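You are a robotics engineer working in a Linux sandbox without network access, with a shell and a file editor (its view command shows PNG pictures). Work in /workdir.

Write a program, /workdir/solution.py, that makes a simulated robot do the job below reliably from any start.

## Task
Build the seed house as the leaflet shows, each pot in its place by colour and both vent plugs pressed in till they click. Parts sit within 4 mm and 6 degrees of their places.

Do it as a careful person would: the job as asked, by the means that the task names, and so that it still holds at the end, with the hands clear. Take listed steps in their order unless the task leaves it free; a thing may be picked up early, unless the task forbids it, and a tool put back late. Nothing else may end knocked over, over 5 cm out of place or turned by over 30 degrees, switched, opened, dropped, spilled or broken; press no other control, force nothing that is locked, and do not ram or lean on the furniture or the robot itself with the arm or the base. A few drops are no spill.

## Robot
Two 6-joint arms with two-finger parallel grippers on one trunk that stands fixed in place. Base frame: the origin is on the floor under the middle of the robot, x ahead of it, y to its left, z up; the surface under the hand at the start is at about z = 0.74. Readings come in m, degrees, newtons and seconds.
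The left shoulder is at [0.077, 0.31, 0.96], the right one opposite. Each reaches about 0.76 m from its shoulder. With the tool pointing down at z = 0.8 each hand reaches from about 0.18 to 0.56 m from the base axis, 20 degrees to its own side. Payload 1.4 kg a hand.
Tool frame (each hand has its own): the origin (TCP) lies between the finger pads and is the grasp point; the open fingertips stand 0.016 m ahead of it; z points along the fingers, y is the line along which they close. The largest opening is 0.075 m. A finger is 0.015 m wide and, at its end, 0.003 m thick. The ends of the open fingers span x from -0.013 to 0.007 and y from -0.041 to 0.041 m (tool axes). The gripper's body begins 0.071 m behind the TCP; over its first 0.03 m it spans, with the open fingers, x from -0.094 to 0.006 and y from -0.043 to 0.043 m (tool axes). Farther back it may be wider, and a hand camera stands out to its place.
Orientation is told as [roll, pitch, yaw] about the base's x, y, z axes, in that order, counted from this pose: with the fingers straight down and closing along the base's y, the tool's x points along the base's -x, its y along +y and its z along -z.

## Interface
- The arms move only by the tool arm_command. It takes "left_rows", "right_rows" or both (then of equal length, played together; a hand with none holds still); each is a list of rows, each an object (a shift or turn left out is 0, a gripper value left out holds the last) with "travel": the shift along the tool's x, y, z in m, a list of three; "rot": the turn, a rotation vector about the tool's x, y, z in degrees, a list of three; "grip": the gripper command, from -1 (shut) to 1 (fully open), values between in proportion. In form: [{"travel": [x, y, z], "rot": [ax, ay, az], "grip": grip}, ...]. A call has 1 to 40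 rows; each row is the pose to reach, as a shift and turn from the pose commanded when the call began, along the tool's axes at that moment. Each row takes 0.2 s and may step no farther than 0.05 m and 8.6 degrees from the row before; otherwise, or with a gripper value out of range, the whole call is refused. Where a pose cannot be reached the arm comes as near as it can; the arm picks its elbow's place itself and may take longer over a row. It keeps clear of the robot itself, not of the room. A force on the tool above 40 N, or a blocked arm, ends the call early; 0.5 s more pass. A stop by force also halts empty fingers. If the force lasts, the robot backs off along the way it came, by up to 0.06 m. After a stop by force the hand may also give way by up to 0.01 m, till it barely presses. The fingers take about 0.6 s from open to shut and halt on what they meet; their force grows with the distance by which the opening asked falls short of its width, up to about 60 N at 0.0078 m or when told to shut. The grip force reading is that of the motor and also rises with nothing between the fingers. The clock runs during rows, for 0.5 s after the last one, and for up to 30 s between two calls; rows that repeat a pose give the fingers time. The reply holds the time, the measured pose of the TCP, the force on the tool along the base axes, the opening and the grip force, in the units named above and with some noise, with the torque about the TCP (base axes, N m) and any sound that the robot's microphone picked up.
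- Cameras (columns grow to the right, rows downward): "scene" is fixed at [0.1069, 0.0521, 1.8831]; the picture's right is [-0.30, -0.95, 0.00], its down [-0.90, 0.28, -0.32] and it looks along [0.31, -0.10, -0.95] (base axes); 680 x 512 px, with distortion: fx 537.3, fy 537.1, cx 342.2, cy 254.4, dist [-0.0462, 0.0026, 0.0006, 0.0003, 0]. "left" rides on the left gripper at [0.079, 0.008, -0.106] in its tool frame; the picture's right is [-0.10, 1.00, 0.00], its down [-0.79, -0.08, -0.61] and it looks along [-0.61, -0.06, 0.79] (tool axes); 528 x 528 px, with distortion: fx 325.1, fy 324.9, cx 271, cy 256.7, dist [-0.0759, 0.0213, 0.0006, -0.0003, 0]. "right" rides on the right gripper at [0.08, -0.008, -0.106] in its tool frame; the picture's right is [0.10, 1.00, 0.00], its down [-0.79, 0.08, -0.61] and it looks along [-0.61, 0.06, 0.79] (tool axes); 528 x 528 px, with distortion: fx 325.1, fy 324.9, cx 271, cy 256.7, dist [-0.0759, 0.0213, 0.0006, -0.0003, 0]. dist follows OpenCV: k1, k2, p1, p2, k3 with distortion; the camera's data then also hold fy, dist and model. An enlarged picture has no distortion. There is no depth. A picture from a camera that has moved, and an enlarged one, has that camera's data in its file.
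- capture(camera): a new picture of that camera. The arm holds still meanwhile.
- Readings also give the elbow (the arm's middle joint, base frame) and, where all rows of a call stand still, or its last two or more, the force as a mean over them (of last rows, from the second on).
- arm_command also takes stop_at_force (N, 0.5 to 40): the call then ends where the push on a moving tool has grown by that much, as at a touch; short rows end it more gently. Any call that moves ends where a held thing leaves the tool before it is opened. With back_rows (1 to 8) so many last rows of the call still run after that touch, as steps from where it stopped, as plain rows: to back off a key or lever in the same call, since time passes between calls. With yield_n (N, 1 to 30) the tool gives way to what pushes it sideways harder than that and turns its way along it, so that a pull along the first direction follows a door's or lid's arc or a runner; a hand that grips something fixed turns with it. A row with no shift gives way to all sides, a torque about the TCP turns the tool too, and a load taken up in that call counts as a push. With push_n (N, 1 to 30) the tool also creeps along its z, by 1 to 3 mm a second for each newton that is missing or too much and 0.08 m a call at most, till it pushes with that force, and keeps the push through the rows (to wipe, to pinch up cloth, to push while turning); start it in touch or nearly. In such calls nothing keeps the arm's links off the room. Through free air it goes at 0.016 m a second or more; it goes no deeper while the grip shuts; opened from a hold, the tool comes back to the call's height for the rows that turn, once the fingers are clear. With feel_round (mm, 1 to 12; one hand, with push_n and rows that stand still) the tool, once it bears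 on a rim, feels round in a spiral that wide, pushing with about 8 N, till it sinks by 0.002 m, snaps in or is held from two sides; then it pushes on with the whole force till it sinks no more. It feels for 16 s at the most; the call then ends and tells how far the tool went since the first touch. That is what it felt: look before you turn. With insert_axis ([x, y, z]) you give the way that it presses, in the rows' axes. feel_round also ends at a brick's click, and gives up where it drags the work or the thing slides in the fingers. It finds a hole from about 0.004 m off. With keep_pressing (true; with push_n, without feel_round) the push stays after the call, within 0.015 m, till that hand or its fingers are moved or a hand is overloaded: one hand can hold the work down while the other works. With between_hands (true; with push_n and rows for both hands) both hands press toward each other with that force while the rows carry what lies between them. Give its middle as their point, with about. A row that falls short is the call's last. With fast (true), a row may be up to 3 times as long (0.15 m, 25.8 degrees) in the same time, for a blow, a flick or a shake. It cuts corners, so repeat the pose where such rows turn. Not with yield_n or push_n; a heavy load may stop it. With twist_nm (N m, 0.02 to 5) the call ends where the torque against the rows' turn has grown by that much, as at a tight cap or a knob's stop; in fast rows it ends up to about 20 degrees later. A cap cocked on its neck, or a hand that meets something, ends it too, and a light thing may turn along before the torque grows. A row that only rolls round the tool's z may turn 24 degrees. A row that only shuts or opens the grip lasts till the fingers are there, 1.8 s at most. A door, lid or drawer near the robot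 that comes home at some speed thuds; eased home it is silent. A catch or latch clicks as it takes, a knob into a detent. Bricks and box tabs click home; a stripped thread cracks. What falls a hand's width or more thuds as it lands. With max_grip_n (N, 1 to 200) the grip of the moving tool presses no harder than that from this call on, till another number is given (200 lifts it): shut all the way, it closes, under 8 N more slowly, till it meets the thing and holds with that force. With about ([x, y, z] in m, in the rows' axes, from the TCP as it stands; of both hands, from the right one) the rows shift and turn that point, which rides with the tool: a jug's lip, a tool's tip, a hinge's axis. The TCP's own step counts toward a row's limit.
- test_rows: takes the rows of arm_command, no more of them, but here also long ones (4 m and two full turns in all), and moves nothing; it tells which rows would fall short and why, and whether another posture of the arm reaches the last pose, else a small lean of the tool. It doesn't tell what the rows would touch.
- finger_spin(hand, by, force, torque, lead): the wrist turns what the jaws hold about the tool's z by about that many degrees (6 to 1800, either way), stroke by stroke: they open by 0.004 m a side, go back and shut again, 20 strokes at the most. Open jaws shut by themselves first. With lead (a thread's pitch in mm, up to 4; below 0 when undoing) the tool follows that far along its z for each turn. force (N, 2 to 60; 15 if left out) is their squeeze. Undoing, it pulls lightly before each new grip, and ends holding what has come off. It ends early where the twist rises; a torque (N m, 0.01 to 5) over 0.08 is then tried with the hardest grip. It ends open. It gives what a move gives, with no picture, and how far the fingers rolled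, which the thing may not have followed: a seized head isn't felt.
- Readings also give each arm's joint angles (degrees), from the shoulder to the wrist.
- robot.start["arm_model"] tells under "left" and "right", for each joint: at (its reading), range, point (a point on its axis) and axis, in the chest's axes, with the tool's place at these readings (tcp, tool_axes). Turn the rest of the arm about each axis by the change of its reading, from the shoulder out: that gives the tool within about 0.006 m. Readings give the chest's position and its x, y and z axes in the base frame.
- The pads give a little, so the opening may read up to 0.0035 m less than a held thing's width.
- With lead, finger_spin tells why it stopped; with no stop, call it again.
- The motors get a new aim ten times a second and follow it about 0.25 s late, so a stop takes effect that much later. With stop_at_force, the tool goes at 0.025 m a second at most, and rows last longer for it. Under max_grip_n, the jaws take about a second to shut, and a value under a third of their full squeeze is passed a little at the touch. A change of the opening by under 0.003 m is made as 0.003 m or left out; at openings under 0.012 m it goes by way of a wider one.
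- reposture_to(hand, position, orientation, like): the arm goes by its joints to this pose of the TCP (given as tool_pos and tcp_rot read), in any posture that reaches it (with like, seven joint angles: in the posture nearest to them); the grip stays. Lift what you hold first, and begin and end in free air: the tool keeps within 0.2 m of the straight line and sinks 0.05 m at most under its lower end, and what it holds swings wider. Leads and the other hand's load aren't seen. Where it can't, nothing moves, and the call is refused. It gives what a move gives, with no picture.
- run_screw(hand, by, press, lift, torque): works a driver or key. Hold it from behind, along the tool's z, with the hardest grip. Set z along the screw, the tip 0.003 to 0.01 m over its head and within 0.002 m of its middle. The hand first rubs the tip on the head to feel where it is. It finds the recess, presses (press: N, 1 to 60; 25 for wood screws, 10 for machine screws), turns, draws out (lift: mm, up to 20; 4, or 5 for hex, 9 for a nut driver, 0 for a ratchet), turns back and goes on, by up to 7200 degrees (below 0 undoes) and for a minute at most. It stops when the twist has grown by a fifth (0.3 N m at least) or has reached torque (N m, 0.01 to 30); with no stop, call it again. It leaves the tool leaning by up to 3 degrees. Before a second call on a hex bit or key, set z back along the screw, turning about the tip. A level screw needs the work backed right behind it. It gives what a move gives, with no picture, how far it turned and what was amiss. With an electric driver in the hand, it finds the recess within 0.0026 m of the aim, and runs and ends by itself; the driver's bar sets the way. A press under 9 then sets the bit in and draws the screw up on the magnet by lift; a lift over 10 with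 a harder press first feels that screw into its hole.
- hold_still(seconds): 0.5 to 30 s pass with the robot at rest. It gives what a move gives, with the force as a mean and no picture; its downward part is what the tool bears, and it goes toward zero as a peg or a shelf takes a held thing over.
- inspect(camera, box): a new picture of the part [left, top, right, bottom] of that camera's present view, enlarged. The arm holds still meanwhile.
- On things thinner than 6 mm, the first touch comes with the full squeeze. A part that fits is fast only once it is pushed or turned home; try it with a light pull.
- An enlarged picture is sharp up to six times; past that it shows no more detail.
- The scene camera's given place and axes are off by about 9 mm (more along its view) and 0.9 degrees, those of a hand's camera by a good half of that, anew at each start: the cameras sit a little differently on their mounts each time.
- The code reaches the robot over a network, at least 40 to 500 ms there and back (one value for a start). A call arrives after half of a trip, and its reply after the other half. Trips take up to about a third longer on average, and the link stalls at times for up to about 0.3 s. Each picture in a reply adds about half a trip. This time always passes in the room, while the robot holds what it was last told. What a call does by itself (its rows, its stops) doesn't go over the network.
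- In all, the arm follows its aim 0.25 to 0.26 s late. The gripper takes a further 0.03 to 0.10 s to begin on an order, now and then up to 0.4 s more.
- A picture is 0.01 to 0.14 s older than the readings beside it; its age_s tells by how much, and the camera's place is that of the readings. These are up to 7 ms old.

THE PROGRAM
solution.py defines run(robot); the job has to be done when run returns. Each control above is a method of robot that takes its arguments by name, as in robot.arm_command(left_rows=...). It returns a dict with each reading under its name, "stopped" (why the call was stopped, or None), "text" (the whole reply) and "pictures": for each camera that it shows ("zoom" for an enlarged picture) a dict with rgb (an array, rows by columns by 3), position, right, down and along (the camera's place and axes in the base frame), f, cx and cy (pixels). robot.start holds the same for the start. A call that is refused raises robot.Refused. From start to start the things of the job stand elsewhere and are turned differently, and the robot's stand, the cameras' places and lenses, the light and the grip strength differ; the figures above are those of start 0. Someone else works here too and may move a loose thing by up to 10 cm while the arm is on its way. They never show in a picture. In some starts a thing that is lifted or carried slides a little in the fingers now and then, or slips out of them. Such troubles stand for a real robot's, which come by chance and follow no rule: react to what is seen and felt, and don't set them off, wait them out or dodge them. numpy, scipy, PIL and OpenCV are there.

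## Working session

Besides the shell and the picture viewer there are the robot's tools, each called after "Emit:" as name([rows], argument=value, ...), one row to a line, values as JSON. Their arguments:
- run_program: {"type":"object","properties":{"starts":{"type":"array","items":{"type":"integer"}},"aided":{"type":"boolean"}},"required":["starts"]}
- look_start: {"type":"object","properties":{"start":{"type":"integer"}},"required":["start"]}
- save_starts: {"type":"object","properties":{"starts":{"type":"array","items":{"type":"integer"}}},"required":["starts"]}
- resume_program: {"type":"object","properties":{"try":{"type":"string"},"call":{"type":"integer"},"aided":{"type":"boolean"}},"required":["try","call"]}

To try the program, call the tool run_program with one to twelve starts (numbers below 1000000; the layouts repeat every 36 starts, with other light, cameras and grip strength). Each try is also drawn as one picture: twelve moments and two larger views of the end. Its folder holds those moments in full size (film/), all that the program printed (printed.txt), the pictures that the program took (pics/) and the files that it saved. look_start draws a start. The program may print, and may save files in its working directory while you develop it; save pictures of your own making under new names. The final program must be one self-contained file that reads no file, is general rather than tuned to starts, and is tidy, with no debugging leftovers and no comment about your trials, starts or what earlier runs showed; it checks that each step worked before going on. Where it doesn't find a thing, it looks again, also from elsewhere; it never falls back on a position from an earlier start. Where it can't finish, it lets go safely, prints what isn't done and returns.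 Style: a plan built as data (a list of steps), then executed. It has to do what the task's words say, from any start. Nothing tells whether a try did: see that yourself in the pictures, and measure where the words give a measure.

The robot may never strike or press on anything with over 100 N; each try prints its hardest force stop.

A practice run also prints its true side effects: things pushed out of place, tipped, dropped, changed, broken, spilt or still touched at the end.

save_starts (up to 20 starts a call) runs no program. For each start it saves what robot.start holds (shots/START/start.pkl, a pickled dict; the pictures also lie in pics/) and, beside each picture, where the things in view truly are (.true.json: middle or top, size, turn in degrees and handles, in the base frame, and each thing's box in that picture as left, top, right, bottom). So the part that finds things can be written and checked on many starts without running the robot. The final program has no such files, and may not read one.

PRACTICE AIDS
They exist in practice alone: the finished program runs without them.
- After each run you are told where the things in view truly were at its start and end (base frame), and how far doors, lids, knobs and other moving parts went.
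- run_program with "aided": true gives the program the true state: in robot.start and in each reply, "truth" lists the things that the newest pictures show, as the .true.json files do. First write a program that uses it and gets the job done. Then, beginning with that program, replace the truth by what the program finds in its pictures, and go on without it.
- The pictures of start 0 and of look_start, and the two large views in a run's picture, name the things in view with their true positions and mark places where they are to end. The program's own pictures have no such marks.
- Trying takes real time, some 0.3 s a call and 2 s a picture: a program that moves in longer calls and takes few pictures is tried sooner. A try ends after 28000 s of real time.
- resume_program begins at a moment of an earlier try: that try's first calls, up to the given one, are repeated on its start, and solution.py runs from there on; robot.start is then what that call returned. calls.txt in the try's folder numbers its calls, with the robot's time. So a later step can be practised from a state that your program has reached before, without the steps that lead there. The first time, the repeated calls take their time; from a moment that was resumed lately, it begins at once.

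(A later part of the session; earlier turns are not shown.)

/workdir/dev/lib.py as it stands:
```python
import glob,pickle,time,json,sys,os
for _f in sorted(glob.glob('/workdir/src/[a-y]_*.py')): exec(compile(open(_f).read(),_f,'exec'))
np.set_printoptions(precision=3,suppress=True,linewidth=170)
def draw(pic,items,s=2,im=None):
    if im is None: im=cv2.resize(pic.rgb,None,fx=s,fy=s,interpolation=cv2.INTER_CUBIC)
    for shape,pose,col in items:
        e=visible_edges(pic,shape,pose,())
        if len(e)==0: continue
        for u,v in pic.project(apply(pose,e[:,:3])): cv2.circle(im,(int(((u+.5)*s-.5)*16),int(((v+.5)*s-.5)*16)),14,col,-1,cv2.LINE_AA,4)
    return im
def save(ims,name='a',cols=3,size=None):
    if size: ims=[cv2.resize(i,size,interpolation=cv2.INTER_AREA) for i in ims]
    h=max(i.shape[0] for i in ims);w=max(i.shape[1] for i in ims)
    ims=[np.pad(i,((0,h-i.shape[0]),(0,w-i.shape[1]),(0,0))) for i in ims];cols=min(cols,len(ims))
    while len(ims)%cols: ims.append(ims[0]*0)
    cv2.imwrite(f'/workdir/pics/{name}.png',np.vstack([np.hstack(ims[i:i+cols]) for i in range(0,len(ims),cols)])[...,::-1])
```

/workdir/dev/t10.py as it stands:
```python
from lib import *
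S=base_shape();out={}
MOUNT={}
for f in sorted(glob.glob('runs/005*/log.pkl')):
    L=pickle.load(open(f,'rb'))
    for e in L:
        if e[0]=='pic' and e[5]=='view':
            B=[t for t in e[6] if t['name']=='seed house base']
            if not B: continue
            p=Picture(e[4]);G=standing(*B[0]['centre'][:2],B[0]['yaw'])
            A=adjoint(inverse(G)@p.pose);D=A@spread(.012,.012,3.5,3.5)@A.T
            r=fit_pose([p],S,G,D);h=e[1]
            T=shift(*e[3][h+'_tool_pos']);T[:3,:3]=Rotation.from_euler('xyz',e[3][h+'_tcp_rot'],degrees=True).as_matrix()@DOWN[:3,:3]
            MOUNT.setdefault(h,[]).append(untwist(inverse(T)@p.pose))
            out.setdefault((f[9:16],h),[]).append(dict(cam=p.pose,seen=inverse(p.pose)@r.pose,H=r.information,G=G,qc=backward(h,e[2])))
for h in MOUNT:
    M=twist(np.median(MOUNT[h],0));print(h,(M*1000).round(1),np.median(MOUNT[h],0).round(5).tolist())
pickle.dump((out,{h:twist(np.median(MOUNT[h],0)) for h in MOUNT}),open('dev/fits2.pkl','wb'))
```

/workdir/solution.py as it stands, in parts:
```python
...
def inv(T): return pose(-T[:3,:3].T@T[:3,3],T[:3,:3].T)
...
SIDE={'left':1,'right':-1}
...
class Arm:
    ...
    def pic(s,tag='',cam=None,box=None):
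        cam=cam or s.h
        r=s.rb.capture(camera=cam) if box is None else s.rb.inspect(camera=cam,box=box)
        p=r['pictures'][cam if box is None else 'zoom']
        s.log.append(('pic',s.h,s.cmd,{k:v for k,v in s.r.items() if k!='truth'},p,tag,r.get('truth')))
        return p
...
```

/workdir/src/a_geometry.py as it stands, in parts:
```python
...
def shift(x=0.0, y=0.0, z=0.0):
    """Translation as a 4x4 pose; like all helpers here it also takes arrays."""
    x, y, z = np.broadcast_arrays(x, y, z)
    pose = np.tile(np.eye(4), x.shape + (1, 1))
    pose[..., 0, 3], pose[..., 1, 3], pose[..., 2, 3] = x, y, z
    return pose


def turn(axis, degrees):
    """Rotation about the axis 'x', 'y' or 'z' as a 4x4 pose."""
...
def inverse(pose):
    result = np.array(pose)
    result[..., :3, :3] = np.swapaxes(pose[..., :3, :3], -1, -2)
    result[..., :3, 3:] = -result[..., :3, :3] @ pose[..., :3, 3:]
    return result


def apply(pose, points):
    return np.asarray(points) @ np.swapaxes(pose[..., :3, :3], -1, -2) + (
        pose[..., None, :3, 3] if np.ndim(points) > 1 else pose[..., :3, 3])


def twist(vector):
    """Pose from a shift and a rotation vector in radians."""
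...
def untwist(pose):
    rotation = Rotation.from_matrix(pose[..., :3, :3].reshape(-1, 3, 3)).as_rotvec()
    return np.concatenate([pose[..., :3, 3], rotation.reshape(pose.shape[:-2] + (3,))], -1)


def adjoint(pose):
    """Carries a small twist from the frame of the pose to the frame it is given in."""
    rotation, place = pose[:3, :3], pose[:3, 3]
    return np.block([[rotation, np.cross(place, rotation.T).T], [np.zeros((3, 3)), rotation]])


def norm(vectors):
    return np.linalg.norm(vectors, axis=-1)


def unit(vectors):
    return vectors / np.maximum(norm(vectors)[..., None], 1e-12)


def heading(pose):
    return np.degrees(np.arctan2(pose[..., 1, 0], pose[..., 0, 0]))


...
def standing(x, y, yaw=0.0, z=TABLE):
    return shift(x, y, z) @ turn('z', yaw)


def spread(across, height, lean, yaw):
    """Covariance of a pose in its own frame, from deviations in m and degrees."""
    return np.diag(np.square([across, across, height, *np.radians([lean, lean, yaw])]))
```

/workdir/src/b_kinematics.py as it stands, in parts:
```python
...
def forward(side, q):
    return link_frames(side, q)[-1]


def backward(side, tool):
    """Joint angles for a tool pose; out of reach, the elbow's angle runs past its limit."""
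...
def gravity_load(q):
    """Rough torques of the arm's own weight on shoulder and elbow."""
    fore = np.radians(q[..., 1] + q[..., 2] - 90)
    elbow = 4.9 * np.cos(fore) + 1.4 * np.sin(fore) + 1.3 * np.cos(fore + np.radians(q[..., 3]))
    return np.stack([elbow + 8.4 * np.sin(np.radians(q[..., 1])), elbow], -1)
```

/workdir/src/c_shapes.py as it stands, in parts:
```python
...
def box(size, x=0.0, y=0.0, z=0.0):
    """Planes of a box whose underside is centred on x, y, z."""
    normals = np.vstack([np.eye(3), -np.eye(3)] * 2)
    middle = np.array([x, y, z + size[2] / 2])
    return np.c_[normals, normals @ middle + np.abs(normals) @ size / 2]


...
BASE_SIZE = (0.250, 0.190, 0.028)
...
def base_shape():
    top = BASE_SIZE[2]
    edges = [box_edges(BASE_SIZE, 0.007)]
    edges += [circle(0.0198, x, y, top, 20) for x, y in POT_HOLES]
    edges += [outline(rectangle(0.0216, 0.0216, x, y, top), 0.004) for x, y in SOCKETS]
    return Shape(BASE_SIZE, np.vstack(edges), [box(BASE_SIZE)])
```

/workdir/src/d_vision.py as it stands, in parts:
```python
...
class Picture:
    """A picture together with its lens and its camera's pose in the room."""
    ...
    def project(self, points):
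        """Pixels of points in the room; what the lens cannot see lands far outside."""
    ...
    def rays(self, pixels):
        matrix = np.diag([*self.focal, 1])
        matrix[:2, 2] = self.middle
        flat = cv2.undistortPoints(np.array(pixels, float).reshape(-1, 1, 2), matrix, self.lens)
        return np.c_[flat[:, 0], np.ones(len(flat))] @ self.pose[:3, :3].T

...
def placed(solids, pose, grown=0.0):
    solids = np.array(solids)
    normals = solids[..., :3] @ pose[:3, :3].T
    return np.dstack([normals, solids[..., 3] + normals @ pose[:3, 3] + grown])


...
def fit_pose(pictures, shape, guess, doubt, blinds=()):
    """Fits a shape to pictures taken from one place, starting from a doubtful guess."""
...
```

```bash
cd /workdir; sed -i 's/    top = BASE_SIZE\[2\]/    top = BASE_SIZE[2] - 0.0009/' src/c_shapes.py; python3 dev/t10.py >/dev/null; python3 dev/t11.py
```

```text
['sag']
start12 l [0.46 0.59 0.62 0.32 0.22 0.19] off [-1.  -0.7  1.3 -1.4  2.   2.5] [ 3.8  1.  -6.3] [ 0.2 -0.  -0. ] [0.15 0.6 ] [-1.4 -0.4]
start12 r [0.71 0.6  0.63 0.28 0.23 0.2 ] off [ 0.1 -0.3  1.2 -0.9 -1.  -0.9] [-5.4  0.7  3.4] [ 0.4 -0.2 -0.1] [0.04 0.22] [ 1.7 -1. ]
start29 l [0.68 0.93 0.73 0.27 0.22 0.18] off [-0.3 -0.5  0.9 -2.1  0.3 -1.4] [ 1.6 -3.8  2. ] [-0.5  0.4  0.3] [0.16 0.71] [ 3.9 -2.5]
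start29 r [0.78 0.64 1.07 0.3  0.23 0.22] off [ 0.3 -0.2  1.  -2.5  0.1  0. ] [ 0.1  6.4 -2.2] [-0.5 -0.1 -0.1] [0.06 0.37] [3.3 2.4]
start4/ l [0.75 0.49 0.6  0.34 0.19 0.24] off [-0.4 -0.3  0.4 -1.9 -1.   3.7] [-6.4  1.  -4.1] [-0.   0.1  0.2] [0.09 0.6 ] [3.  4.4]
start4/ r [0.92 1.1  1.48 0.83 0.19 0.18] off [ 0.9 -0.4  1.  -3.2 -1.2  3.5] [ 4.3 -0.2  8.2] [-0.4 -0.4 -0.3] [ 0.07 -0.08] [-4.8  7.3]
['sag', 'bl']
start12 l [0.21 0.47 0.54 0.32 0.21 0.17] off [-1.1 -0.3  0.3 -0.9  2.   2.4] [ 4.  -0.  -5.2] [ 0.2 -0.  -0. ] [0.1  0.48] [-0.11  0.06  0.03 -0.07 -0.04  0.01]
start12 r [0.55 0.42 0.49 0.28 0.22 0.15] off [ 0.1  0.2  0.5 -0.7 -1.  -1. ] [-5.   0.6  2.9] [ 0.4 -0.2 -0.1] [0.03 0.27] [-0.16 -0.07 -0.02 -0.08 -0.01 -0.01]
start29 l [0.45 0.58 0.64 0.24 0.21 0.11] off [-0.3  0.  -0.1 -1.6  0.3 -1.3] [ 1.6 -4.9  2.7] [-0.6  0.4  0.3] [0.1  0.85] [-0.18  0.07 -0.   -0.06 -0.06 -0.02]
start29 r [0.46 0.61 0.96 0.27 0.23 0.1 ] off [ 0.3  0.2  0.4 -2.3  0.1 -0.2] [ 0.2  6.5 -2.4] [-0.5 -0.1 -0.1] [0.08 0.61] [-0.24 -0.03  0.03  0.   -0.05 -0.01]
start4/ l [0.42 0.4  0.62 0.34 0.19 0.17] off [-0.4  0.1  0.1 -2.  -1.   3.7] [-6.5  1.5 -5. ] [-0.1  0.1  0.2] [0.08 0.72] [-0.19  0.01 -0.02  0.01 -0.06 -0.02]
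start4/ r [0.68 0.78 1.46 0.78 0.15 0.17] off [ 0.9 -0.5  0.9 -3.  -1.2  3.2] [ 4.5 -0.6  9.2] [-0.4 -0.4 -0.3] [0.09 0.24] [-0.29 -0.03 -0.01 -0.   -0.23  0.  ]
['sag', 'bl', 'wr']
start12 l [0.21 0.47 0.53 0.33 0.21 0.17] off [-1.  -0.3  0.4 -0.9  2.   2.4] [ 4.  -0.1 -5.1] [ 0.2 -0.  -0. ] [0.11 0.55] [-0.1   0.14]
start12 r [0.46 0.36 0.47 0.28 0.22 0.16] off [ 0.1  0.1  0.5 -0.6 -1.  -1. ] [-5.3 -0.1  3.8] [ 0.4 -0.1 -0.1] [ 0.04 -0.07] [0.89 0.26]
start29 l [0.43 0.59 0.6  0.23 0.2  0.11] off [-0.3  0.4 -0.7 -1.4  0.3 -1.3] [ 1.6 -5.3  3. ] [-0.6  0.4  0.3] [0.07 0.41] [ 0.75 -0.35]
start29 r [0.48 0.6  0.95 0.27 0.22 0.1 ] off [ 0.3  0.4  0.3 -2.4  0.1 -0.2] [ 0.3  6.8 -3. ] [-0.5 -0.1 -0.1] [0.06 0.35] [ 0.26 -0.42]
start4/ l [0.41 0.44 0.55 0.31 0.19 0.17] off [-0.3  0.5 -0.6 -1.7 -1.1  3.8] [-6.7  0.8 -4.3] [-0.1  0.1  0.2] [0.04 0.03] [ 1.12 -0.43]
start4/ r [0.61 0.78 1.45 0.77 0.18 0.17] off [ 0.9 -0.8  0.9 -2.7 -1.2  3.3] [ 4.4 -1.5 10.7] [-0.4 -0.4 -0.3] [0.13 0.58] [-0.31  0.77]
['sag', 'bl', 'wr', 'gain']
start12 l [0.22 0.47 0.51 0.32 0.2  0.18] off [-1.1 -0.4  0.5 -1.1  2.   2.4] [ 4.   0.4 -5.7] [ 0.2 -0.  -0. ] [0.19 0.43] [-0.1 -0.4  0.3  0.7  0.1  0.1]
start12 r [0.45 0.33 0.47 0.27 0.22 0.14] off [ 0.1 -0.1  1.2 -1.1 -1.  -1. ] [-5.2  1.   2.3] [ 0.4 -0.2 -0.1] [-0.01 -0.2 ] [ 0.1  0.4 -0.1  0.5  0.   0.1]
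start29 l [0.4  0.57 0.59 0.23 0.19 0.11] off [-0.3  0.1 -0.2 -1.6  0.3 -1.3] [ 1.6 -5.   2.6] [-0.6  0.4  0.3] [0.12 0.33] [ 0.1 -0.8 -0.5 -0.4  0.   0.2]
start29 r [0.36 0.44 0.89 0.26 0.21 0.11] off [ 0.2  0.8 -0.1 -2.6  0.1 -0.3] [ 0.3  7.8 -4.4] [-0.6 -0.1 -0.1] [0.22 0.31] [-0.5 -0.9  0.6  1.3  0.   0.1]
start4/ l [0.41 0.39 0.52 0.29 0.18 0.16] off [-0.3  0.7 -0.6 -1.9 -1.   3.8] [-6.7  1.5 -5.5] [-0.1  0.1  0.2] [ 0.23 -0.29] [-0.3 -2.  -0.5 -0.3  0.1 -0. ]
start4/ r [0.55 0.77 1.38 0.72 0.18 0.19] off [ 0.7 -2.1  3.9 -4.7 -1.1  3. ] [4.9 2.  6.6] [-0.4 -0.5 -0.4] [ 0.2  -0.04] [ 0.5 -1.2 -0.9  0.7  0.3 -0.1]
```

```bash
cd /workdir; cat > src/e_arm.py <<'E'
# ---------------------------------------------------------------- one arm: calibration and motion

CAMERA_MOUNT = {'left': twist([0.0794, 0.0078, -0.1063, -0.4965, -0.5476, 1.6028]),
                'right': twist([0.0795, -0.0078, -0.1068, -0.5336, -0.4838, 1.4161])}
# Joint zeros (6), sag of shoulder and elbow (2), play of the swing joint (1), camera mount (6).
ERROR_MEAN = np.r_[np.zeros(6), 0.1, 0.3, -0.19, np.zeros(6)]
ERROR_SPREAD = np.r_[1, 1, 1.2, 2.5, 2, 3, 0.06, 0.3, 0.05, [0.005] * 3, [0.006] * 3]
JOINT_NOISE = np.array([0.06, 0.06, 0.06, 0.08, 0.08, 0.08])


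def true_joints(errors, read, lead=0.0):
    """Where the joints are when they read so; lead is how far the aim is ahead of the swing."""
    joints = read + errors[:6]
    joints[..., 0] += errors[8] * np.tanh(lead / 0.2)
    joints[..., 1:3] += errors[6:8] * (gravity_load(read) - [8.5, 5.2])
    return joints


def stride(first, second):
    """Distance and angle between poses."""
    step = untwist(inverse(first) @ second)
    return norm(step[..., :3]), np.degrees(norm(step[..., 3:]))


class Arm:
    """Moves and looks in true room coordinates, learning its own errors from a landmark."""

    def __init__(self, robot, side):
        self.robot, self.side = robot, side
        self.errors, self.error_doubt = ERROR_MEAN.copy(), np.diag(ERROR_SPREAD ** 2)
        self.sightings = []
        self.load = None
        self.note(robot.start)
        self.aim = self.read.copy()

    def note(self, reply):
        tool = shift(*reply[f'{self.side}_tool_pos'])
        tool[:3, :3] = Rotation.from_euler('xyz', reply[f'{self.side}_tcp_rot'], True).as_matrix()
        self.read = backward(self.side, tool @ DOWN)
        self.opening = reply[f'{self.side}_grip_width']
        self.reply = reply

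    @property
    def mount(self):
        return CAMERA_MOUNT[self.side] @ twist(self.errors[9:])

    @property
    def joints(self):
        return true_joints(self.errors, self.read, self.aim[0] - self.read[0])

    @property
    def tool(self):
        return forward(self.side, self.joints)

    def readings_for(self, joints):
        read = joints - self.errors[:6]
        for _ in range(2):
            read = read + joints - true_joints(self.errors, read)
        return read

    def camera(self, errors, read, lead):
        tool = forward(self.side, true_joints(errors, read, lead))
        return tool @ CAMERA_MOUNT[self.side] @ twist(errors[9:])

    def camera_motion(self, read, lead):
        """How the camera's pose changes with each of the errors."""
        pose = self.camera(self.errors, read, lead)
        moved = [self.camera(self.errors + step, read, lead) for step in 1e-5 * np.eye(15)]
        return 1e5 * untwist(inverse(pose) @ np.array(moved)).T

    def look(self, region=None):
        """A picture from the hand, or an enlarged region of it."""
        if region is None:
            picture = Picture(self.robot.capture(camera=self.side)['pictures'][self.side])
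            self.read = backward(self.side, picture.pose @ inverse(CAMERA_MOUNT[self.side]))
        else:
            reply = self.robot.inspect(camera=self.side, box=[float(edge) for edge in region])
            picture = Picture(reply['pictures']['zoom'])
        tool = forward(self.side, self.read)
        picture.pose = inverse(tool @ CAMERA_MOUNT[self.side]) @ picture.pose
        lead = self.aim[0] - self.read[0]
        picture.pose = self.camera(self.errors, self.read, lead) @ picture.pose
        motion = self.camera_motion(self.read, lead)
        picture.doubt = (motion @ self.error_doubt @ motion.T
                         + motion[:, :6] * JOINT_NOISE ** 2 @ motion[:, :6].T)
        picture.blinds = placed(gripper_solids(self.opening), self.tool, 0.0015)
        return picture

    def learn(self, picture, fit, landmark):
        """Adds a sighting of a landmark that stands on the table and refits the errors."""
        lead = self.aim[0] - self.read[0]
        seen = inverse(picture.pose) @ fit.pose
        motion = adjoint(inverse(seen)) @ self.camera_motion(self.read, lead)[:, :6]
        doubt = (np.linalg.inv(fit.information) * 2 + motion * JOINT_NOISE ** 2 @ motion.T
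                 + spread(0.0001, 0.0003, 0.1, 0.03))
        self.sightings.append((self.read, lead, seen, np.linalg.inv(np.linalg.cholesky(doubt)),
                               landmark))
        read, lead, seen, weights, marks = map(np.array, zip(*self.sightings))
        _, first, which = np.unique(marks, return_index=True, return_inverse=True)
        poses = (self.camera(self.errors, read, lead) @ seen)[first]
        places = np.c_[poses[:, :2, 3], heading(poses)]

        def misfit(values):
            poses = self.camera(ERROR_MEAN + ERROR_SPREAD * values[:15], read, lead) @ seen
            x, y, yaw = (places + values[15:].reshape(-1, 3) * [0.01, 0.01, 1])[which].T
            off = (weights @ untwist(inverse(standing(x, y, yaw)) @ poses)[..., None])[..., 0]
            return np.r_[(off / (1 + norm(off)[:, None] ** 2 / 30) ** 0.3).ravel(), values[:15]]

        start = np.r_[(self.errors - ERROR_MEAN) / ERROR_SPREAD, np.zeros(places.size)]
        result = least_squares(misfit, start, max_nfev=30)
        self.errors = ERROR_MEAN + ERROR_SPREAD * result.x[:15]
        doubt = np.linalg.inv(result.jac.T @ result.jac)[:15, :15]
        self.error_doubt = doubt * np.outer(ERROR_SPREAD, ERROR_SPREAD)
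        x, y, yaw = (places + result.x[15:].reshape(-1, 3) * [0.01, 0.01, 1])[which[-1]]
        return standing(x, y, yaw)

    def reset_aim(self):
        """Makes the robot's commanded pose a known one, right where the hand is."""
        tool = forward(self.side, self.read)
        angles = Rotation.from_matrix((tool @ DOWN)[:3, :3]).as_euler('xyz', True)
        self.aim = self.read.copy()
        self.note(self.robot.reposture_to(hand=self.side, position=tool[:3, 3].tolist(),
                                          orientation=angles.tolist()))

    def send(self, aims, opening=None, **options):
        """Plays joint aims as rows, one each 0.2 s; tells whether the robot got through them."""
        aims = np.vstack([self.aim, aims])
        poses = forward(self.side, aims)
        far, angle = stride(poses[:-1], poses[1:])
        pieces = np.ceil(np.maximum(far / 0.047, angle / 8.1) + 1e-9).astype(int)
        aims = np.vstack([np.linspace(a, b, n + 1)[1:] for a, b, n in zip(aims, aims[1:], pieces)])
        grip = {} if opening is None else {'grip': float(np.clip(2 * opening / OPENING - 1, -1, 1))}
        for chunk in np.array_split(aims, (len(aims) + 39) // 40):
            steps = untwist(inverse(forward(self.side, self.aim)) @ forward(self.side, chunk))
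            rows = [{'travel': step[:3].tolist(), 'rot': np.degrees(step[3:]).tolist(), **grip}
                    for step in steps]
            self.note(self.robot.arm_command(**{f'{self.side}_rows': rows}, **options))
            self.aim = chunk[-1]
            if self.reply['stopped']:
                self.aim = self.read.copy()
                return False
        return True

    def paced(self, path, speed):
        """Joint angles along a path, one set per row, easing in and out."""
        poses = forward(self.side, path)
        far, angle = stride(poses[:-1], poses[1:])
        cost = np.r_[0, np.cumsum(np.maximum(far, angle * 0.0045) + 1e-9)]
        count = int(cost[-1] / (0.2 * speed)) + 2
        time = np.arange(1, count + 1) / count
        along = cost[-1] * (time - 0.05 * np.sin(2 * np.pi * time))
        return np.stack([np.interp(along, cost, joint) for joint in path.T], 1)

    def leading(self, joints):
        """Aims that run ahead of the wanted joint angles by the lag that friction causes."""
        reads, last = self.readings_for(joints), self.readings_for(self.joints)
        lead, aims = np.clip((self.aim - self.read) / FRICTION_LAG, -1, 1), []
        for read in reads:
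            lead, last = np.clip(lead + (read - last) / 0.12, -1, 1), read
            aims.append(read + lead * (FRICTION_LAG - self.errors[8] * np.eye(6)[0]))
        return np.array(aims)

    def follow(self, paths, speed=0.16, opening=None, rest=1):
        """Runs along joint paths, pausing between them."""
        rows = [self.paced(path, speed) for path in paths]
        joints = np.vstack([part for leg in rows for part in (leg, leg[-1:])] + [rows[-1][-1]] * rest)
        return self.send(self.leading(joints), opening)

    def line(self, start, end):
        """Joint path that takes the tool straight from one pose to another."""
        steps = np.linspace(0, 1, 21)[:, None] * untwist(inverse(start) @ end)
        return backward(self.side, start @ twist(steps))

    def set_fingers(self, opening, **options):
        return self.send([self.aim] * 2, opening, **options)


E
cat >> src/c_shapes.py <<'E'
def gripper_solids(opening):
    return [box((0.1, 0.086, 0.03), -0.044, 0, -0.101)]


E
cat > dev/harness.py <<'E'
import pickle,time,json,sys,os
np.set_printoptions(precision=2,suppress=True,linewidth=170)
LOG=[]
def truth(robot,name): return [t for t in robot.start['truth'] if t['name']==name]
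def tpose(t): return standing(*t['centre'][:2],t['yaw'],t['centre'][2]-t['size'][2]/2)
def keep(arm,pic,tag,**k):
    pic.maps={};LOG.append(dict(tag=tag,side=arm.side,pic=pic,tool=arm.tool,read=arm.read,aim=arm.aim,opening=arm.opening,**k))
def dump():
    pickle.dump([{k:(vars(v) if k=='pic' else v) for k,v in e.items()} for e in LOG],open('log.pkl','wb'))
def part_doubt(pic,pose,own):
    A=adjoint(inverse(pose)@pic.pose);return own+A@pic.doubt@A.T
def goto(arm,T,**k): return arm.follow([np.linspace(arm.joints,backward(arm.side,T),21)],**k)
def views(arm,target,rng,n=20000,dist=(.2,.4),zmin=.94,px=(270,150),tol=60):
    q=rng.uniform([-70,-30,25,-20,-40,-100],[70,70,150,82,40,100],(n*5,6));T=forward(arm.side,q);C=T@arm.mount
    c=apply(inverse(C),target);uv=c[:,:2]/c[:,2:]*325+[271,257]
    ok=(c[:,2]>0)&(norm(c)>dist[0])&(norm(c)<dist[1])&(norm(uv-px)<tol)&(T[:,2,3]>zmin)&(C[:,2,3]>zmin+.02)&(T[:,2,2]<-.6)&(C[:,0,3]>.2)&(T[:,0,3]>.22)&(T[:,0,3]<.56)&(T[:,2,3]<1.08)
    return q[ok]
def calibrate(arm,B,rng,n=8):
    S=base_shape();Q=views(arm,B[:3,3],rng);Q=Q[forward(arm.side,Q)[:,1,3]*SIDE[arm.side]>-.15][:60]
    for i in range(n):
        M=[arm.camera_motion(q,0) for q in Q];g=[np.trace(np.diag([1e6]*3+[3e4]*3)@m@arm.error_doubt@m.T)/(1+abs(q-arm.joints).max()/150) for m,q in zip(M,Q)]
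        k=int(np.argmax(g)) if i<5 else rng.integers(len(Q));q=Q[k];Q=np.delete(Q,k,0)
        arm.follow([np.linspace(arm.joints,q,21)],rest=2);p=arm.look()
        f=fit_pose([p],S,B,part_doubt(p,B,spread(.004,.001,.1,1)))
        e=untwist(inverse(B)@f.pose)*np.r_[[1000]*3,[57.3]*3]
        if f.agreement>.6: B=arm.learn(p,f,0)
        print(arm.side,round(f.agreement,2),f.points,e,(arm.joints-q));keep(arm,p,'cal',fit=f.pose,B=B)
    print(arm.errors[:9],arm.errors[9:12]*1000,np.degrees(arm.errors[12:]),np.sqrt(np.diag(arm.error_doubt))[:6])
    return B
def park(arm): goto(arm,shift(.25,.47*SIDE[arm.side],.97)@turn('z',35*SIDE[arm.side])@turn('y',-12)@DOWN)
def zoom_on(arm,pic,P,half):
    u,v=np.clip(pic.project(np.array(P)),half,527-half);return arm.look([u-half,v-half,u+half,v+half])
E
cat > dev/x1.py <<'E'
def run(robot):
    rng=np.random.default_rng(0);A={h:Arm(robot,h) for h in SIDE};L,R=A['left'],A['right']
    try:
        B=tpose(truth(robot,'seed house base')[0])
        for a in (L,R): a.reset_aim();park(a)
        for a in (R,L):
            Ba=calibrate(a,B,rng);print(Ba[:3,3]*1000,heading(Ba),B[:3,3]*1000,heading(B))
            names=['seed house base','corner post','long pane','short pane'] if a is R else ['seedling pot','seed house roof','plug']
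            for nm in names:
                P=np.array([.585,.29,.75]) if nm=='plug' else np.array(truth(robot,nm)[0]['centre'])
                if nm=='plug':
                    sp=Picture(robot.start['pictures']['scene']);r=sp.rays([[186,228]])[0];P=sp.pose[:3,3]+r*(.755-sp.pose[2,3])/r[2]
                Q=views(a,P,rng,dist=(.15,.3),zmin=.93 if a is R else .86)
                C=forward(a.side,Q)@a.mount;d=unit(C[:,:3,3]-P);used=[np.array([0,0,-1.])]
                for i in range(4):
                    k=np.argmax(d[:,2]) if i==0 else np.argmin((d@np.array(used).T).max(1));used.append(d[k])
                    a.follow([np.linspace(a.joints,Q[k],21)],rest=2);p=a.look();keep(a,p,nm)
                    size={'seed house base':.04,'corner post':.075,'long pane':.12,'short pane':.09,'seedling pot':.04,'seed house roof':.1,'plug':.035}[nm]
                    Z=apply(Ba,[.09*np.sign(apply(inverse(Ba),C[k,:3,3])[0]),.06*np.sign(apply(inverse(Ba),C[k,:3,3])[1]),.02]) if nm=='seed house base' else P
                    keep(a,zoom_on(a,p,Z,max(44,min(200,size*325/norm(C[k,:3,3]-Z)))),nm+' zoom')
            park(a)
        goto(L,shift(.42,.14,1.0)@turn('y',-15)@DOWN);G=apply(L.tool,[-.01,0,-.05])
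        for k,(yaw,lean,op) in enumerate([(90,50,.075),(90,50,0),(90,50,.03)]):
            if k==0: goto(R,shift(.42,-.12,.98)@turn('z',yaw)@turn('y',-lean)@DOWN,rest=2)
            L.set_fingers(op);keep(R,R.look(),'grip',other=L.tool,oq=L.joints,op=L.opening);keep(L,L.look(),'own')
        L.set_fingers(.075)
        for yaw in (-90,80):
            goto(L,shift(.42,.14,1.0)@turn('z',yaw)@DOWN@turn('x',-12*np.sign(yaw)),rest=2);keep(R,R.look(),'grip',other=L.tool,oq=L.joints,op=L.opening)
    finally: dump()
E
cat > dev/mk.sh <<'E'
#!/bin/bash
cd /workdir; cat src/[a-y]_*.py dev/harness.py "$@" > solution.py; python3 -c "import ast;ast.parse(open('solution.py').read())"
E
chmod +x dev/mk.sh; dev/mk.sh dev/x1.py; python3 - <<'E'
import sys;sys.path.insert(0,'/workdir/dev')
from lib import *
for h,T in [('left',shift(.42,.14,1.0)@turn('y',-15)@DOWN),('right',shift(.42,-.12,.98)@turn('z',90)@turn('y',-50)@DOWN),('left',shift(.25,.47,.97)@turn('z',35)@turn('y',-12)@DOWN)]+[('left',shift(.42,.14,1.0)@turn('z',y)@DOWN@turn('x',-12*np.sign(y))) for y in (-90,80)]:
    print(backward(h,T))
E
```

```text
[-23.994  23.972  70.049  72.223   6.041 -23.265]
[ 12.664  17.368  90.887  57.103  48.366 -70.732]
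[ 41.602  -5.221 110.955  62.343  -1.37    6.458]
[-27.339  57.837  13.148 119.095  -5.479  63.174]
[-16.982  41.606  44.22  106.087  -1.448 -96.831]
```

```bash
cd /workdir; python3 - <<'E'
s=open('dev/x1.py').read()
s=s.replace("goto(L,shift(.42,.14,1.0)@turn('z',yaw)@DOWN@turn('x',-12*np.sign(yaw)),rest=2)","L.follow([np.linspace(L.joints,[-20,24,70,72,0,yaw],21)],rest=2)").replace("(-90,80)","(-108,70)")
open('dev/x1.py','w').write(s)
E
dev/mk.sh dev/x1.py
```

```text
(no output)
```

Emit:
run_program(starts=[0], aided=true)

```text
start 0: the program crashed; ended at 57 s after 21 calls; force stops 0; side effects: none; picture: runs/009_start0/film.png
truly, at the start (base frame, m): seed house base middle [0.5, -0.016, 0.754], turned 17.0 degrees; seedling pot middle [0.279, 0.008, 0.763], turned 113.0 degrees; seedling pot middle [0.476, 0.172, 0.763], turned -38.0 degrees; seedling pot middle [0.371, 0.35, 0.763], turned 139.0 degrees; seedling pot middle [0.503, 0.279, 0.763], turned 78.0 degrees; seedling pot middle [0.402, 0.271, 0.763], turned -133.0 degrees; seedling pot middle [0.312, 0.174, 0.763], turned 158.0 degrees; corner post middle [0.447, -0.399, 0.808], turned -92.0 degrees; corner post middle [0.499, -0.402, 0.808], turned -92.0 degrees; corner post middle [0.395, -0.397, 0.808], turned -92.0 degrees; corner post middle [0.343, -0.395, 0.808], turned -92.0 degrees; long pane middle [0.436, -0.294, 0.796], turned -5.0 degrees; long pane middle [0.439, -0.258, 0.796], turned -5.0 degrees; short pane middle [0.442, -0.223, 0.796], turned -5.0 degrees; short pane middle [0.445, -0.187, 0.796], turned -5.0 degrees; seed house roof middle [0.544, 0.467, 0.758], turned -71.0 degrees
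truly, at the end (base frame, m): seed house base middle [0.5, -0.016, 0.754], turned 17.0 degrees; seedling pot middle [0.279, 0.008, 0.763], turned 113.0 degrees; seedling pot middle [0.476, 0.172, 0.763], turned -38.0 degrees; seedling pot middle [0.371, 0.35, 0.763], turned 139.0 degrees; seedling pot middle [0.503, 0.279, 0.763], turned 78.0 degrees; seedling pot middle [0.402, 0.271, 0.763], turned -133.0 degrees; seedling pot middle [0.312, 0.174, 0.763], turned 158.0 degrees; corner post middle [0.499, -0.402, 0.808], turned -92.0 degrees; corner post middle [0.343, -0.395, 0.808], turned -92.0 degrees; long pane middle [0.436, -0.294, 0.796], turned -5.0 degrees; long pane middle [0.439, -0.258, 0.796], turned -5.0 degrees; short pane middle [0.442, -0.223, 0.796], turned -5.0 degrees; short pane middle [0.445, -0.187, 0.796], turned -5.0 degrees; seed house roof middle [0.544, 0.467, 0.758], turned -71.0 degrees; vent plug middle [0.582, 0.169, 0.752], turned -175.0 degrees; vent plug middle [0.653, 0.263, 0.752], turned -45.0 degrees
right 0.79 170 [ 9.74  0.2  13.72  0.   -3.68  0.45] [ 0.43  0.65  0.27  2.22 -0.64  1.08]
right 0.88 124 [ 3.88  0.95  3.55  0.2  -0.71 -0.34] [ 0.02  0.47 -0.02  0.48  0.07 -0.45]
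right 0.87 126 [ 2.01  0.29  0.69 -0.08 -0.1  -0.15] [ 0.11 -0.01 -0.86  0.69  0.15 -0.21]
right 0.94 142 [ 0.93 -0.26  0.68  0.15  0.03 -0.05] [ 0.01  0.1  -0.04  0.65 -0.01 -0.18]
right 0.86 121 [-0.81 -0.51  1.75 -0.04 -0.18 -0.05] [-0.1   0.64 -0.92  0.47  0.29 -0.23]
right 0.73 142 [-4.09  3.66  0.66  0.04 -0.12  0.29] [ 0.07  0.45 -0.28 -0.1  -0.11  0.12]
right 0.88 97 [-0.65  0.6  -1.45 -0.19  0.11 -0.22] [-0.02  0.17 -0.28 -0.18  0.05 -0.14]
right 0.85 126 [ 0.54  1.2  -0.21 -0.02  0.05 -0.01] [ 0.03  0.26 -0.45  0.38  0.18  0.04]
[-0.    1.35 -0.93  3.37 -0.39  0.46  0.01  0.28 -0.17] [-1.29  2.38  6.33] [-0.1   0.06  0.07] [1.   0.33 0.54 0.3  0.11 0.5 ]
[488.56 -14.59 740.  ] 16.704736749734344 [500. -16. 740.] 17.000000000000004
Traceback (most recent call last):
  File "solution.py", line 662, in run
    k=np.argmax(d[:,2]) if i==0 else np.argmin((d@np.array(used).T).max(1));used.append(d[k])
      ~~~~~~~~~^^^^^^^^
ValueError: attempt to get argmax of an empty sequence
```

```bash
cd /workdir; python3 - <<'E'
s=open('src/c_shapes.py').read()
s=s.replace("np.vstack(edges), [box(BASE_SIZE)])","np.vstack(edges), [box((*BASE_SIZE[:2], top))])");open('src/c_shapes.py','w').write(s)
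s=open('src/e_arm.py').read()
a=s.index("    def learn(self");b=s.index("    def reset_aim")
s=s[:a]+'''    def sight(self, picture, fit, landmark):
        """Notes how a numbered landmark that stands on the table was seen."""
        lead = self.aim[0] - self.read[0]
        seen = inverse(picture.pose) @ fit.pose
        motion = adjoint(inverse(seen)) @ self.camera_motion(self.read, lead)[:, :6]
        doubt = (np.linalg.inv(fit.information) * 2 + motion * JOINT_NOISE ** 2 @ motion.T
                 + spread(0.0001, 0.0003, 0.1, 0.03))
        weight = np.linalg.inv(np.linalg.cholesky(doubt))
        self.sightings.append((self.read, lead, seen, weight, landmark))

'''+s[b:]+'''def calibrate(arms):
    """Refits the arms' errors to all their sightings; returns the landmarks' poses."""
    arms = [arm for arm in arms if arm.sightings]
    data = [[np.array(column) for column in zip(*arm.sightings)] for arm in arms]
    weights, marks = (np.concatenate([columns[i] for columns in data]) for i in (3, 4))
    marks, first, which = np.unique(marks, return_index=True, return_inverse=True)
    count = 15 * len(arms)

    def seen_poses(values):
        errors = ERROR_MEAN + ERROR_SPREAD * values[:count].reshape(-1, 15)
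        return np.concatenate([arm.camera(own, read, lead) @ seen
                               for arm, own, (read, lead, seen, _, _) in zip(arms, errors, data)])

    def landmarks(values):
        return standing(*(values[count:].reshape(-1, 3) * [0.01, 0.01, 1]).T)

    def misfit(values):
        off = untwist(inverse(landmarks(values)[which]) @ seen_poses(values))
        off = (weights @ off[..., None])[..., 0]
        return np.r_[(off / (1 + norm(off)[:, None] ** 2 / 30) ** 0.3).ravel(), values[:count]]

    start = np.concatenate([(arm.errors - ERROR_MEAN) / ERROR_SPREAD for arm in arms])
    poses = seen_poses(start)[first]
    start = np.r_[start, np.c_[poses[:, :2, 3] / 0.01, heading(poses)].ravel()]
    result = least_squares(misfit, start, method='lm', max_nfev=25 * len(start))
    doubt = np.linalg.inv(result.jac.T @ result.jac)
    for index, arm in enumerate(arms):
        own = slice(15 * index, 15 * index + 15)
        arm.errors = ERROR_MEAN + ERROR_SPREAD * result.x[own]
        arm.error_doubt = doubt[own, own] * np.outer(ERROR_SPREAD, ERROR_SPREAD)
    return dict(zip(marks.tolist(), landmarks(result.x)))


'''
open('src/e_arm.py','w').write(s)
s=open('dev/harness.py').read()
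s=s.replace("def calibrate(arm,B,rng,n=8):","def calib(A,arm,B,rng,n=8):").replace("B=arm.learn(p,f,0)","arm.sight(p,f,0);B=calibrate(A.values())[0]").replace("spread(.004,.001,.1,1)","spread(.006,.001,.1,1)").replace(";keep(arm,p,'cal'",";keep(arm,p,'cal'")
s=s.replace("q=rng.uniform([-70,-30,25,-20,-40,-100],[70,70,150,82,40,100],(n*5,6))","q=rng.uniform([-70,-30,25,-20,-40,-100],[70,70,150,80,40,100],(n*12,6))")
open('dev/harness.py','w').write(s)
s=open('dev/x1.py').read()
s=s.replace("""        for a in (R,L):
            Ba=calibrate(a,B,rng);print(Ba[:3,3]*1000,heading(Ba),B[:3,3]*1000,heading(B))
""","""        Ba=B
        for a in (R,L): Ba=calib(A,a,Ba,rng);print(Ba[:3,3]*1000,heading(Ba),B[:3,3]*1000,heading(B));park(a)
        for a in (R,L):
""").replace("dist=(.15,.3)","dist=(.15,.34)").replace("""                    sp=Picture(robot.start['pictures']['scene']);r=sp.rays([[186,228]])[0];P=sp.pose[:3,3]+r*(.755-sp.pose[2,3])/r[2]""","                    P=np.array([.582,.169,.752])")
s=s.replace("used=[np.array([0,0,-1.])]","used=[np.array([0,0,-1.])];print(nm,len(Q))").replace("for i in range(4):","for i in range(4 if len(Q) else 0):")
open('dev/x1.py','w').write(s)
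E
python3 dev/t10.py >/dev/null; python3 dev/t11.py | head -14; dev/mk.sh dev/x1.py
```

```text
['sag']
start12 l [0.64 0.62 0.58 0.15 0.12 0.15] off [-1.1 -1.1  1.6 -1.7  2.2  2.6] [ 3.9  0.4 -5. ] [ 0.2 -0.1 -0.1] [0.18 0.85] [-0.7  0.6]
start12 r [0.76 0.86 0.77 0.23 0.2  0.13] off [ 0.2 -0.4  1.2 -1.1 -1.2 -1.1] [-5.   0.2  4.7] [ 0.4 -0.2 -0.1] [0.03 0.25] [1.1 0.1]
start29 l [0.79 0.97 0.87 0.22 0.24 0.19] off [-0.4 -0.5  0.8 -2.2  0.5 -1.3] [ 2.3 -3.7  3. ] [-0.4  0.3  0.2] [0.17 0.82] [ 4.9 -3. ]
start29 r [0.82 0.58 0.97 0.26 0.23 0.18] off [ 0.3 -0.7  1.8 -3.2 -0.  -0.3] [-0.1  8.4 -1.3] [-0.1  0.   0. ] [0.07 0.44] [4.  2.6]
start4/ l [0.76 0.5  0.67 0.22 0.18 0.18] off [-0.5 -0.3  0.4 -2.  -0.9  3.7] [-5.7  0.5 -3.6] [-0.1 -0.   0.1] [0.1  0.59] [3.3 4.7]
start4/ r [0.76 0.74 0.86 0.15 0.21 0.17] off [ 1.2 -0.3  0.7 -3.3 -1.6  3.4] [ 3.7 -1.2  9.5] [-0.4 -0.3 -0.2] [0.1  0.28] [-5.8  9.2]
['sag', 'bl']
start12 l [0.32 0.54 0.47 0.12 0.1  0.11] off [-1.2 -0.5  0.4 -1.   2.2  2.5] [ 4.2 -1.  -3.5] [ 0.2 -0.1 -0.1] [0.12 0.81] [-0.14  0.09  0.03 -0.07 -0.07 -0.06]
start12 r [0.54 0.62 0.63 0.22 0.16 0.08] off [ 0.1  0.2  0.4 -0.8 -1.1 -1.3] [-4.5 -0.   4.3] [ 0.5 -0.2 -0.1] [0.01 0.29] [-0.15 -0.04 -0.   -0.12  0.01 -0.  ]
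start29 l [0.52 0.68 0.87 0.19 0.19 0.11] off [-0.4  0.  -0.2 -1.6  0.5 -1.2] [ 2.3 -4.7  3.7] [-0.5  0.3  0.2] [0.11 0.99] [-0.18  0.08 -0.   -0.06 -0.07 -0.06]
start29 r [0.54 0.47 0.88 0.2  0.23 0.09] off [ 0.3 -0.3  1.2 -3.  -0.1 -0.5] [ 0.1  8.5 -1.6] [-0.2  0.  -0. ] [0.07 0.61] [-0.23 -0.01  0.04  0.   -0.04 -0.07]
start4/ l [0.52 0.42 0.68 0.19 0.15 0.06] off [-0.5  0.1  0.  -1.9 -0.9  3.6] [-5.7  0.7 -4.1] [-0.2 -0.1  0.1] [0.09 0.93] [-0.2   0.04 -0.01  0.03 -0.09 -0.03]
start4/ r [0.44 0.45 0.71 0.16 0.16 0.09] off [ 1.1 -0.2  0.5 -3.2 -1.7  3.1] [ 3.7 -1.1 10. ] [-0.4 -0.3 -0.2] [0.09 0.29] [-0.21  0.04  0.06  0.03 -0.12 -0.03]
```

Emit:
run_program(starts=[0], aided=true)

```text
start 0: the program ran to its end; ended at 349 s after 144 calls; force stops 0; side effects: none; picture: runs/010_start0/film.png
truly, at the start (base frame, m): seed house base middle [0.5, -0.016, 0.754], turned 17.0 degrees; seedling pot middle [0.279, 0.008, 0.763], turned 113.0 degrees; seedling pot middle [0.476, 0.172, 0.763], turned -38.0 degrees; seedling pot middle [0.371, 0.35, 0.763], turned 139.0 degrees; seedling pot middle [0.503, 0.279, 0.763], turned 78.0 degrees; seedling pot middle [0.402, 0.271, 0.763], turned -133.0 degrees; seedling pot middle [0.312, 0.174, 0.763], turned 158.0 degrees; corner post middle [0.447, -0.399, 0.808], turned -92.0 degrees; corner post middle [0.499, -0.402, 0.808], turned -92.0 degrees; corner post middle [0.395, -0.397, 0.808], turned -92.0 degrees; corner post middle [0.343, -0.395, 0.808], turned -92.0 degrees; long pane middle [0.436, -0.294, 0.796], turned -5.0 degrees; long pane middle [0.439, -0.258, 0.796], turned -5.0 degrees; short pane middle [0.442, -0.223, 0.796], turned -5.0 degrees; short pane middle [0.445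, -0.187, 0.796], turned -5.0 degrees; seed house roof middle [0.544, 0.467, 0.758], turned -71.0 degrees
truly, at the end (base frame, m): seed house base middle [0.5, -0.016, 0.754], turned 17.0 degrees; seedling pot middle [0.279, 0.008, 0.763], turned 113.0 degrees; seedling pot middle [0.476, 0.172, 0.763], turned -38.0 degrees; seedling pot middle [0.371, 0.35, 0.763], turned 139.0 degrees; seedling pot middle [0.503, 0.279, 0.763], turned 78.0 degrees; seedling pot middle [0.402, 0.271, 0.763], turned -133.0 degrees; seedling pot middle [0.312, 0.174, 0.763], turned 158.0 degrees; corner post middle [0.395, -0.397, 0.808], turned -92.0 degrees; corner post middle [0.343, -0.395, 0.808], turned -92.0 degrees; long pane middle [0.436, -0.294, 0.796], turned -5.0 degrees; long pane middle [0.439, -0.258, 0.796], turned -5.0 degrees; short pane middle [0.442, -0.223, 0.796], turned -5.0 degrees; short pane middle [0.445, -0.187, 0.796], turned -5.0 degrees; seed house roof middle [0.544, 0.467, 0.758], turned -71.0 degrees; vent plug middle [0.582, 0.169, 0.752], turned -175.0 degrees; vent plug middle [0.653, 0.263, 0.752], turned -45.0 degrees
right 0.89 370 [ 9.89 -1.01 13.35  0.09 -3.72  0.22] [ 0.12  0.87 -0.11  2.15 -0.38  0.87]
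right 0.77 324 [ 3.81  1.59  4.48  0.14 -0.35  0.07] [-0.    0.32 -0.11  0.29 -0.01 -0.12]
right 0.8 323 [-0.65 -0.68  2.    0.12 -0.18 -0.01] [ 0.12  0.45 -1.07  0.71  0.24 -0.27]
right 0.82 370 [ 0.19 -0.27  1.3   0.06 -0.07 -0.02] [ 0.07  0.01 -0.58  0.67  0.22  0.07]
right 0.93 342 [ 0.75  0.14 -0.95  0.05 -0.   -0.13] [-0.07  0.43 -0.81  0.53 -0.   -0.14]
right 0.93 350 [ 1.8   1.97  0.04 -0.24  0.14 -0.15] [ 0.13 -0.49  0.45 -0.09  0.06 -0.14]
right 0.88 265 [ 0.1   1.36 -0.56  0.12  0.28  0.14] [ 0.14  0.55 -1.27  0.51 -0.19 -0.05]
right 0.92 328 [ 0.43  1.61  1.97  0.06 -0.12  0.08] [-0.12 -0.11  0.58 -0.48  0.07 -0.53]
[ 0.    0.89 -0.51  2.99 -0.18  0.21 -0.03  0.18 -0.17] [-3.67  0.89  9.58] [0.04 0.22 0.22] [1.   0.24 0.47 0.25 0.1  0.39]
[491.21 -11.71 740.  ] 17.00175340180487 [500. -16. 740.] 17.000000000000004
left 0.91 370 [12.24  2.92  8.06 -0.19 -1.43 -0.51] [-0.56  0.74  0.41 -0.21 -0.13 -0.98]
left 0.94 362 [-3.02 -4.1   7.31 -1.16 -0.17  0.3 ] [ 0.92  0.55 -0.84  1.74 -0.44  1.1 ]
left 0.9 340 [-1.26 -7.03  6.29 -0.48  0.43 -0.59] [-0.06 -0.68  0.36  0.57  0.5  -0.27]
left 0.96 358 [ 0.04  0.81  0.57 -0.   -0.02 -0.13] [-0.04  0.35  0.08  0.19  0.06 -0.25]
left 0.96 343 [-0.23  0.07  0.12  0.13  0.13 -0.12] [-0.07  0.08  0.35 -0.4   0.01 -0.05]
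left 0.92 302 [ 0.49 -0.24  0.23  0.06  0.02  0.01] [ 0.21  0.02 -0.32  0.26  0.01  0.24]
left 0.91 310 [-0.46 -0.6  -0.11 -0.04  0.05  0.01] [-0.06  0.1  -0.1   0.34  0.19 -0.17]
left 0.95 401 [ 0.1   0.46 -1.18  0.13  0.04  0.17] [ 0.09  0.33 -0.13  0.12 -0.04 -0.2 ]
[ 0.01  0.15  0.22  1.3  -0.25 -0.03  0.04  0.38 -0.15] [-0.13 -4.53 12.24] [-0.33  0.03  0.03] [0.16 0.19 0.35 0.21 0.08 0.36]
[493.29 -15.44 740.  ] 16.613294930935908 [500. -16. 740.] 17.000000000000004
seed house base 35
corner post 232
long pane 222
short pane 206
seedling pot 171
seed house roof 281
plug 232
```

```bash
cd /workdir; cat >> dev/lib.py <<'E'
def loadlog(path):
    L=pickle.load(open(path+'/log.pkl','rb'))
    for e in L:
        if 'pic' in e:
            p=Picture.__new__(Picture);p.__dict__.update(e['pic']);e['pic']=p
    return L
E
python3 - <<'E'
import sys;sys.path.insert(0,'dev')
from lib import *
L=loadlog('runs/010_start0')
print([(i,e['tag']) for i,e in enumerate(L) if e['tag']!='cal'])
save([e['pic'].rgb for e in L if e['tag'] in('grip','own')],cols=4)
save([e['pic'].rgb for e in L if e['tag'] in('seed house base zoom','corner post zoom','long pane zoom')],'b',cols=4)
save([e['pic'].rgb for e in L if e['tag'] in('seedling pot zoom','seed house roof zoom','plug zoom')],'c',cols=4)
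E
```

```text
[(16, 'seed house base'), (17, 'seed house base zoom'), (18, 'seed house base'), (19, 'seed house base zoom'), (20, 'seed house base'), (21, 'seed house base zoom'), (22, 'seed house base'), (23, 'seed house base zoom'), (24, 'corner post'), (25, 'corner post zoom'), (26, 'corner post'), (27, 'corner post zoom'), (28, 'corner post'), (29, 'corner post zoom'), (30, 'corner post'), (31, 'corner post zoom'), (32, 'long pane'), (33, 'long pane zoom'), (34, 'long pane'), (35, 'long pane zoom'), (36, 'long pane'), (37, 'long pane zoom'), (38, 'long pane'), (39, 'long pane zoom'), (40, 'short pane'), (41, 'short pane zoom'), (42, 'short pane'), (43, 'short pane zoom'), (44, 'short pane'), (45, 'short pane zoom'), (46, 'short pane'), (47, 'short pane zoom'), (48, 'seedling pot'), (49, 'seedling pot zoom'), (50, 'seedling pot'), (51, 'seedling pot zoom'), (52, 'seedling pot'), (53, 'seedling pot zoom'), (54, 'seedling pot'), (55, 'seedling pot zoom'), (56, 'seed house roof'), (57, 'seed house roof zoom'), (58, 'seed house roof'), (59, 'seed house roof zoom'), (60, 'seed house roof'), (61, 'seed house roof zoom'), (62, 'seed house roof'), (63, 'seed house roof zoom'), (64, 'plug'), (65, 'plug zoom'), (66, 'plug'), (67, 'plug zoom'), (68, 'plug'), (69, 'plug zoom'), (70, 'plug'), (71, 'plug zoom'), (72, 'grip'), (73, 'own'), (74, 'grip'), (75, 'own'), (76, 'grip'), (77, 'own'), (78, 'grip'), (79, 'grip')]
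```

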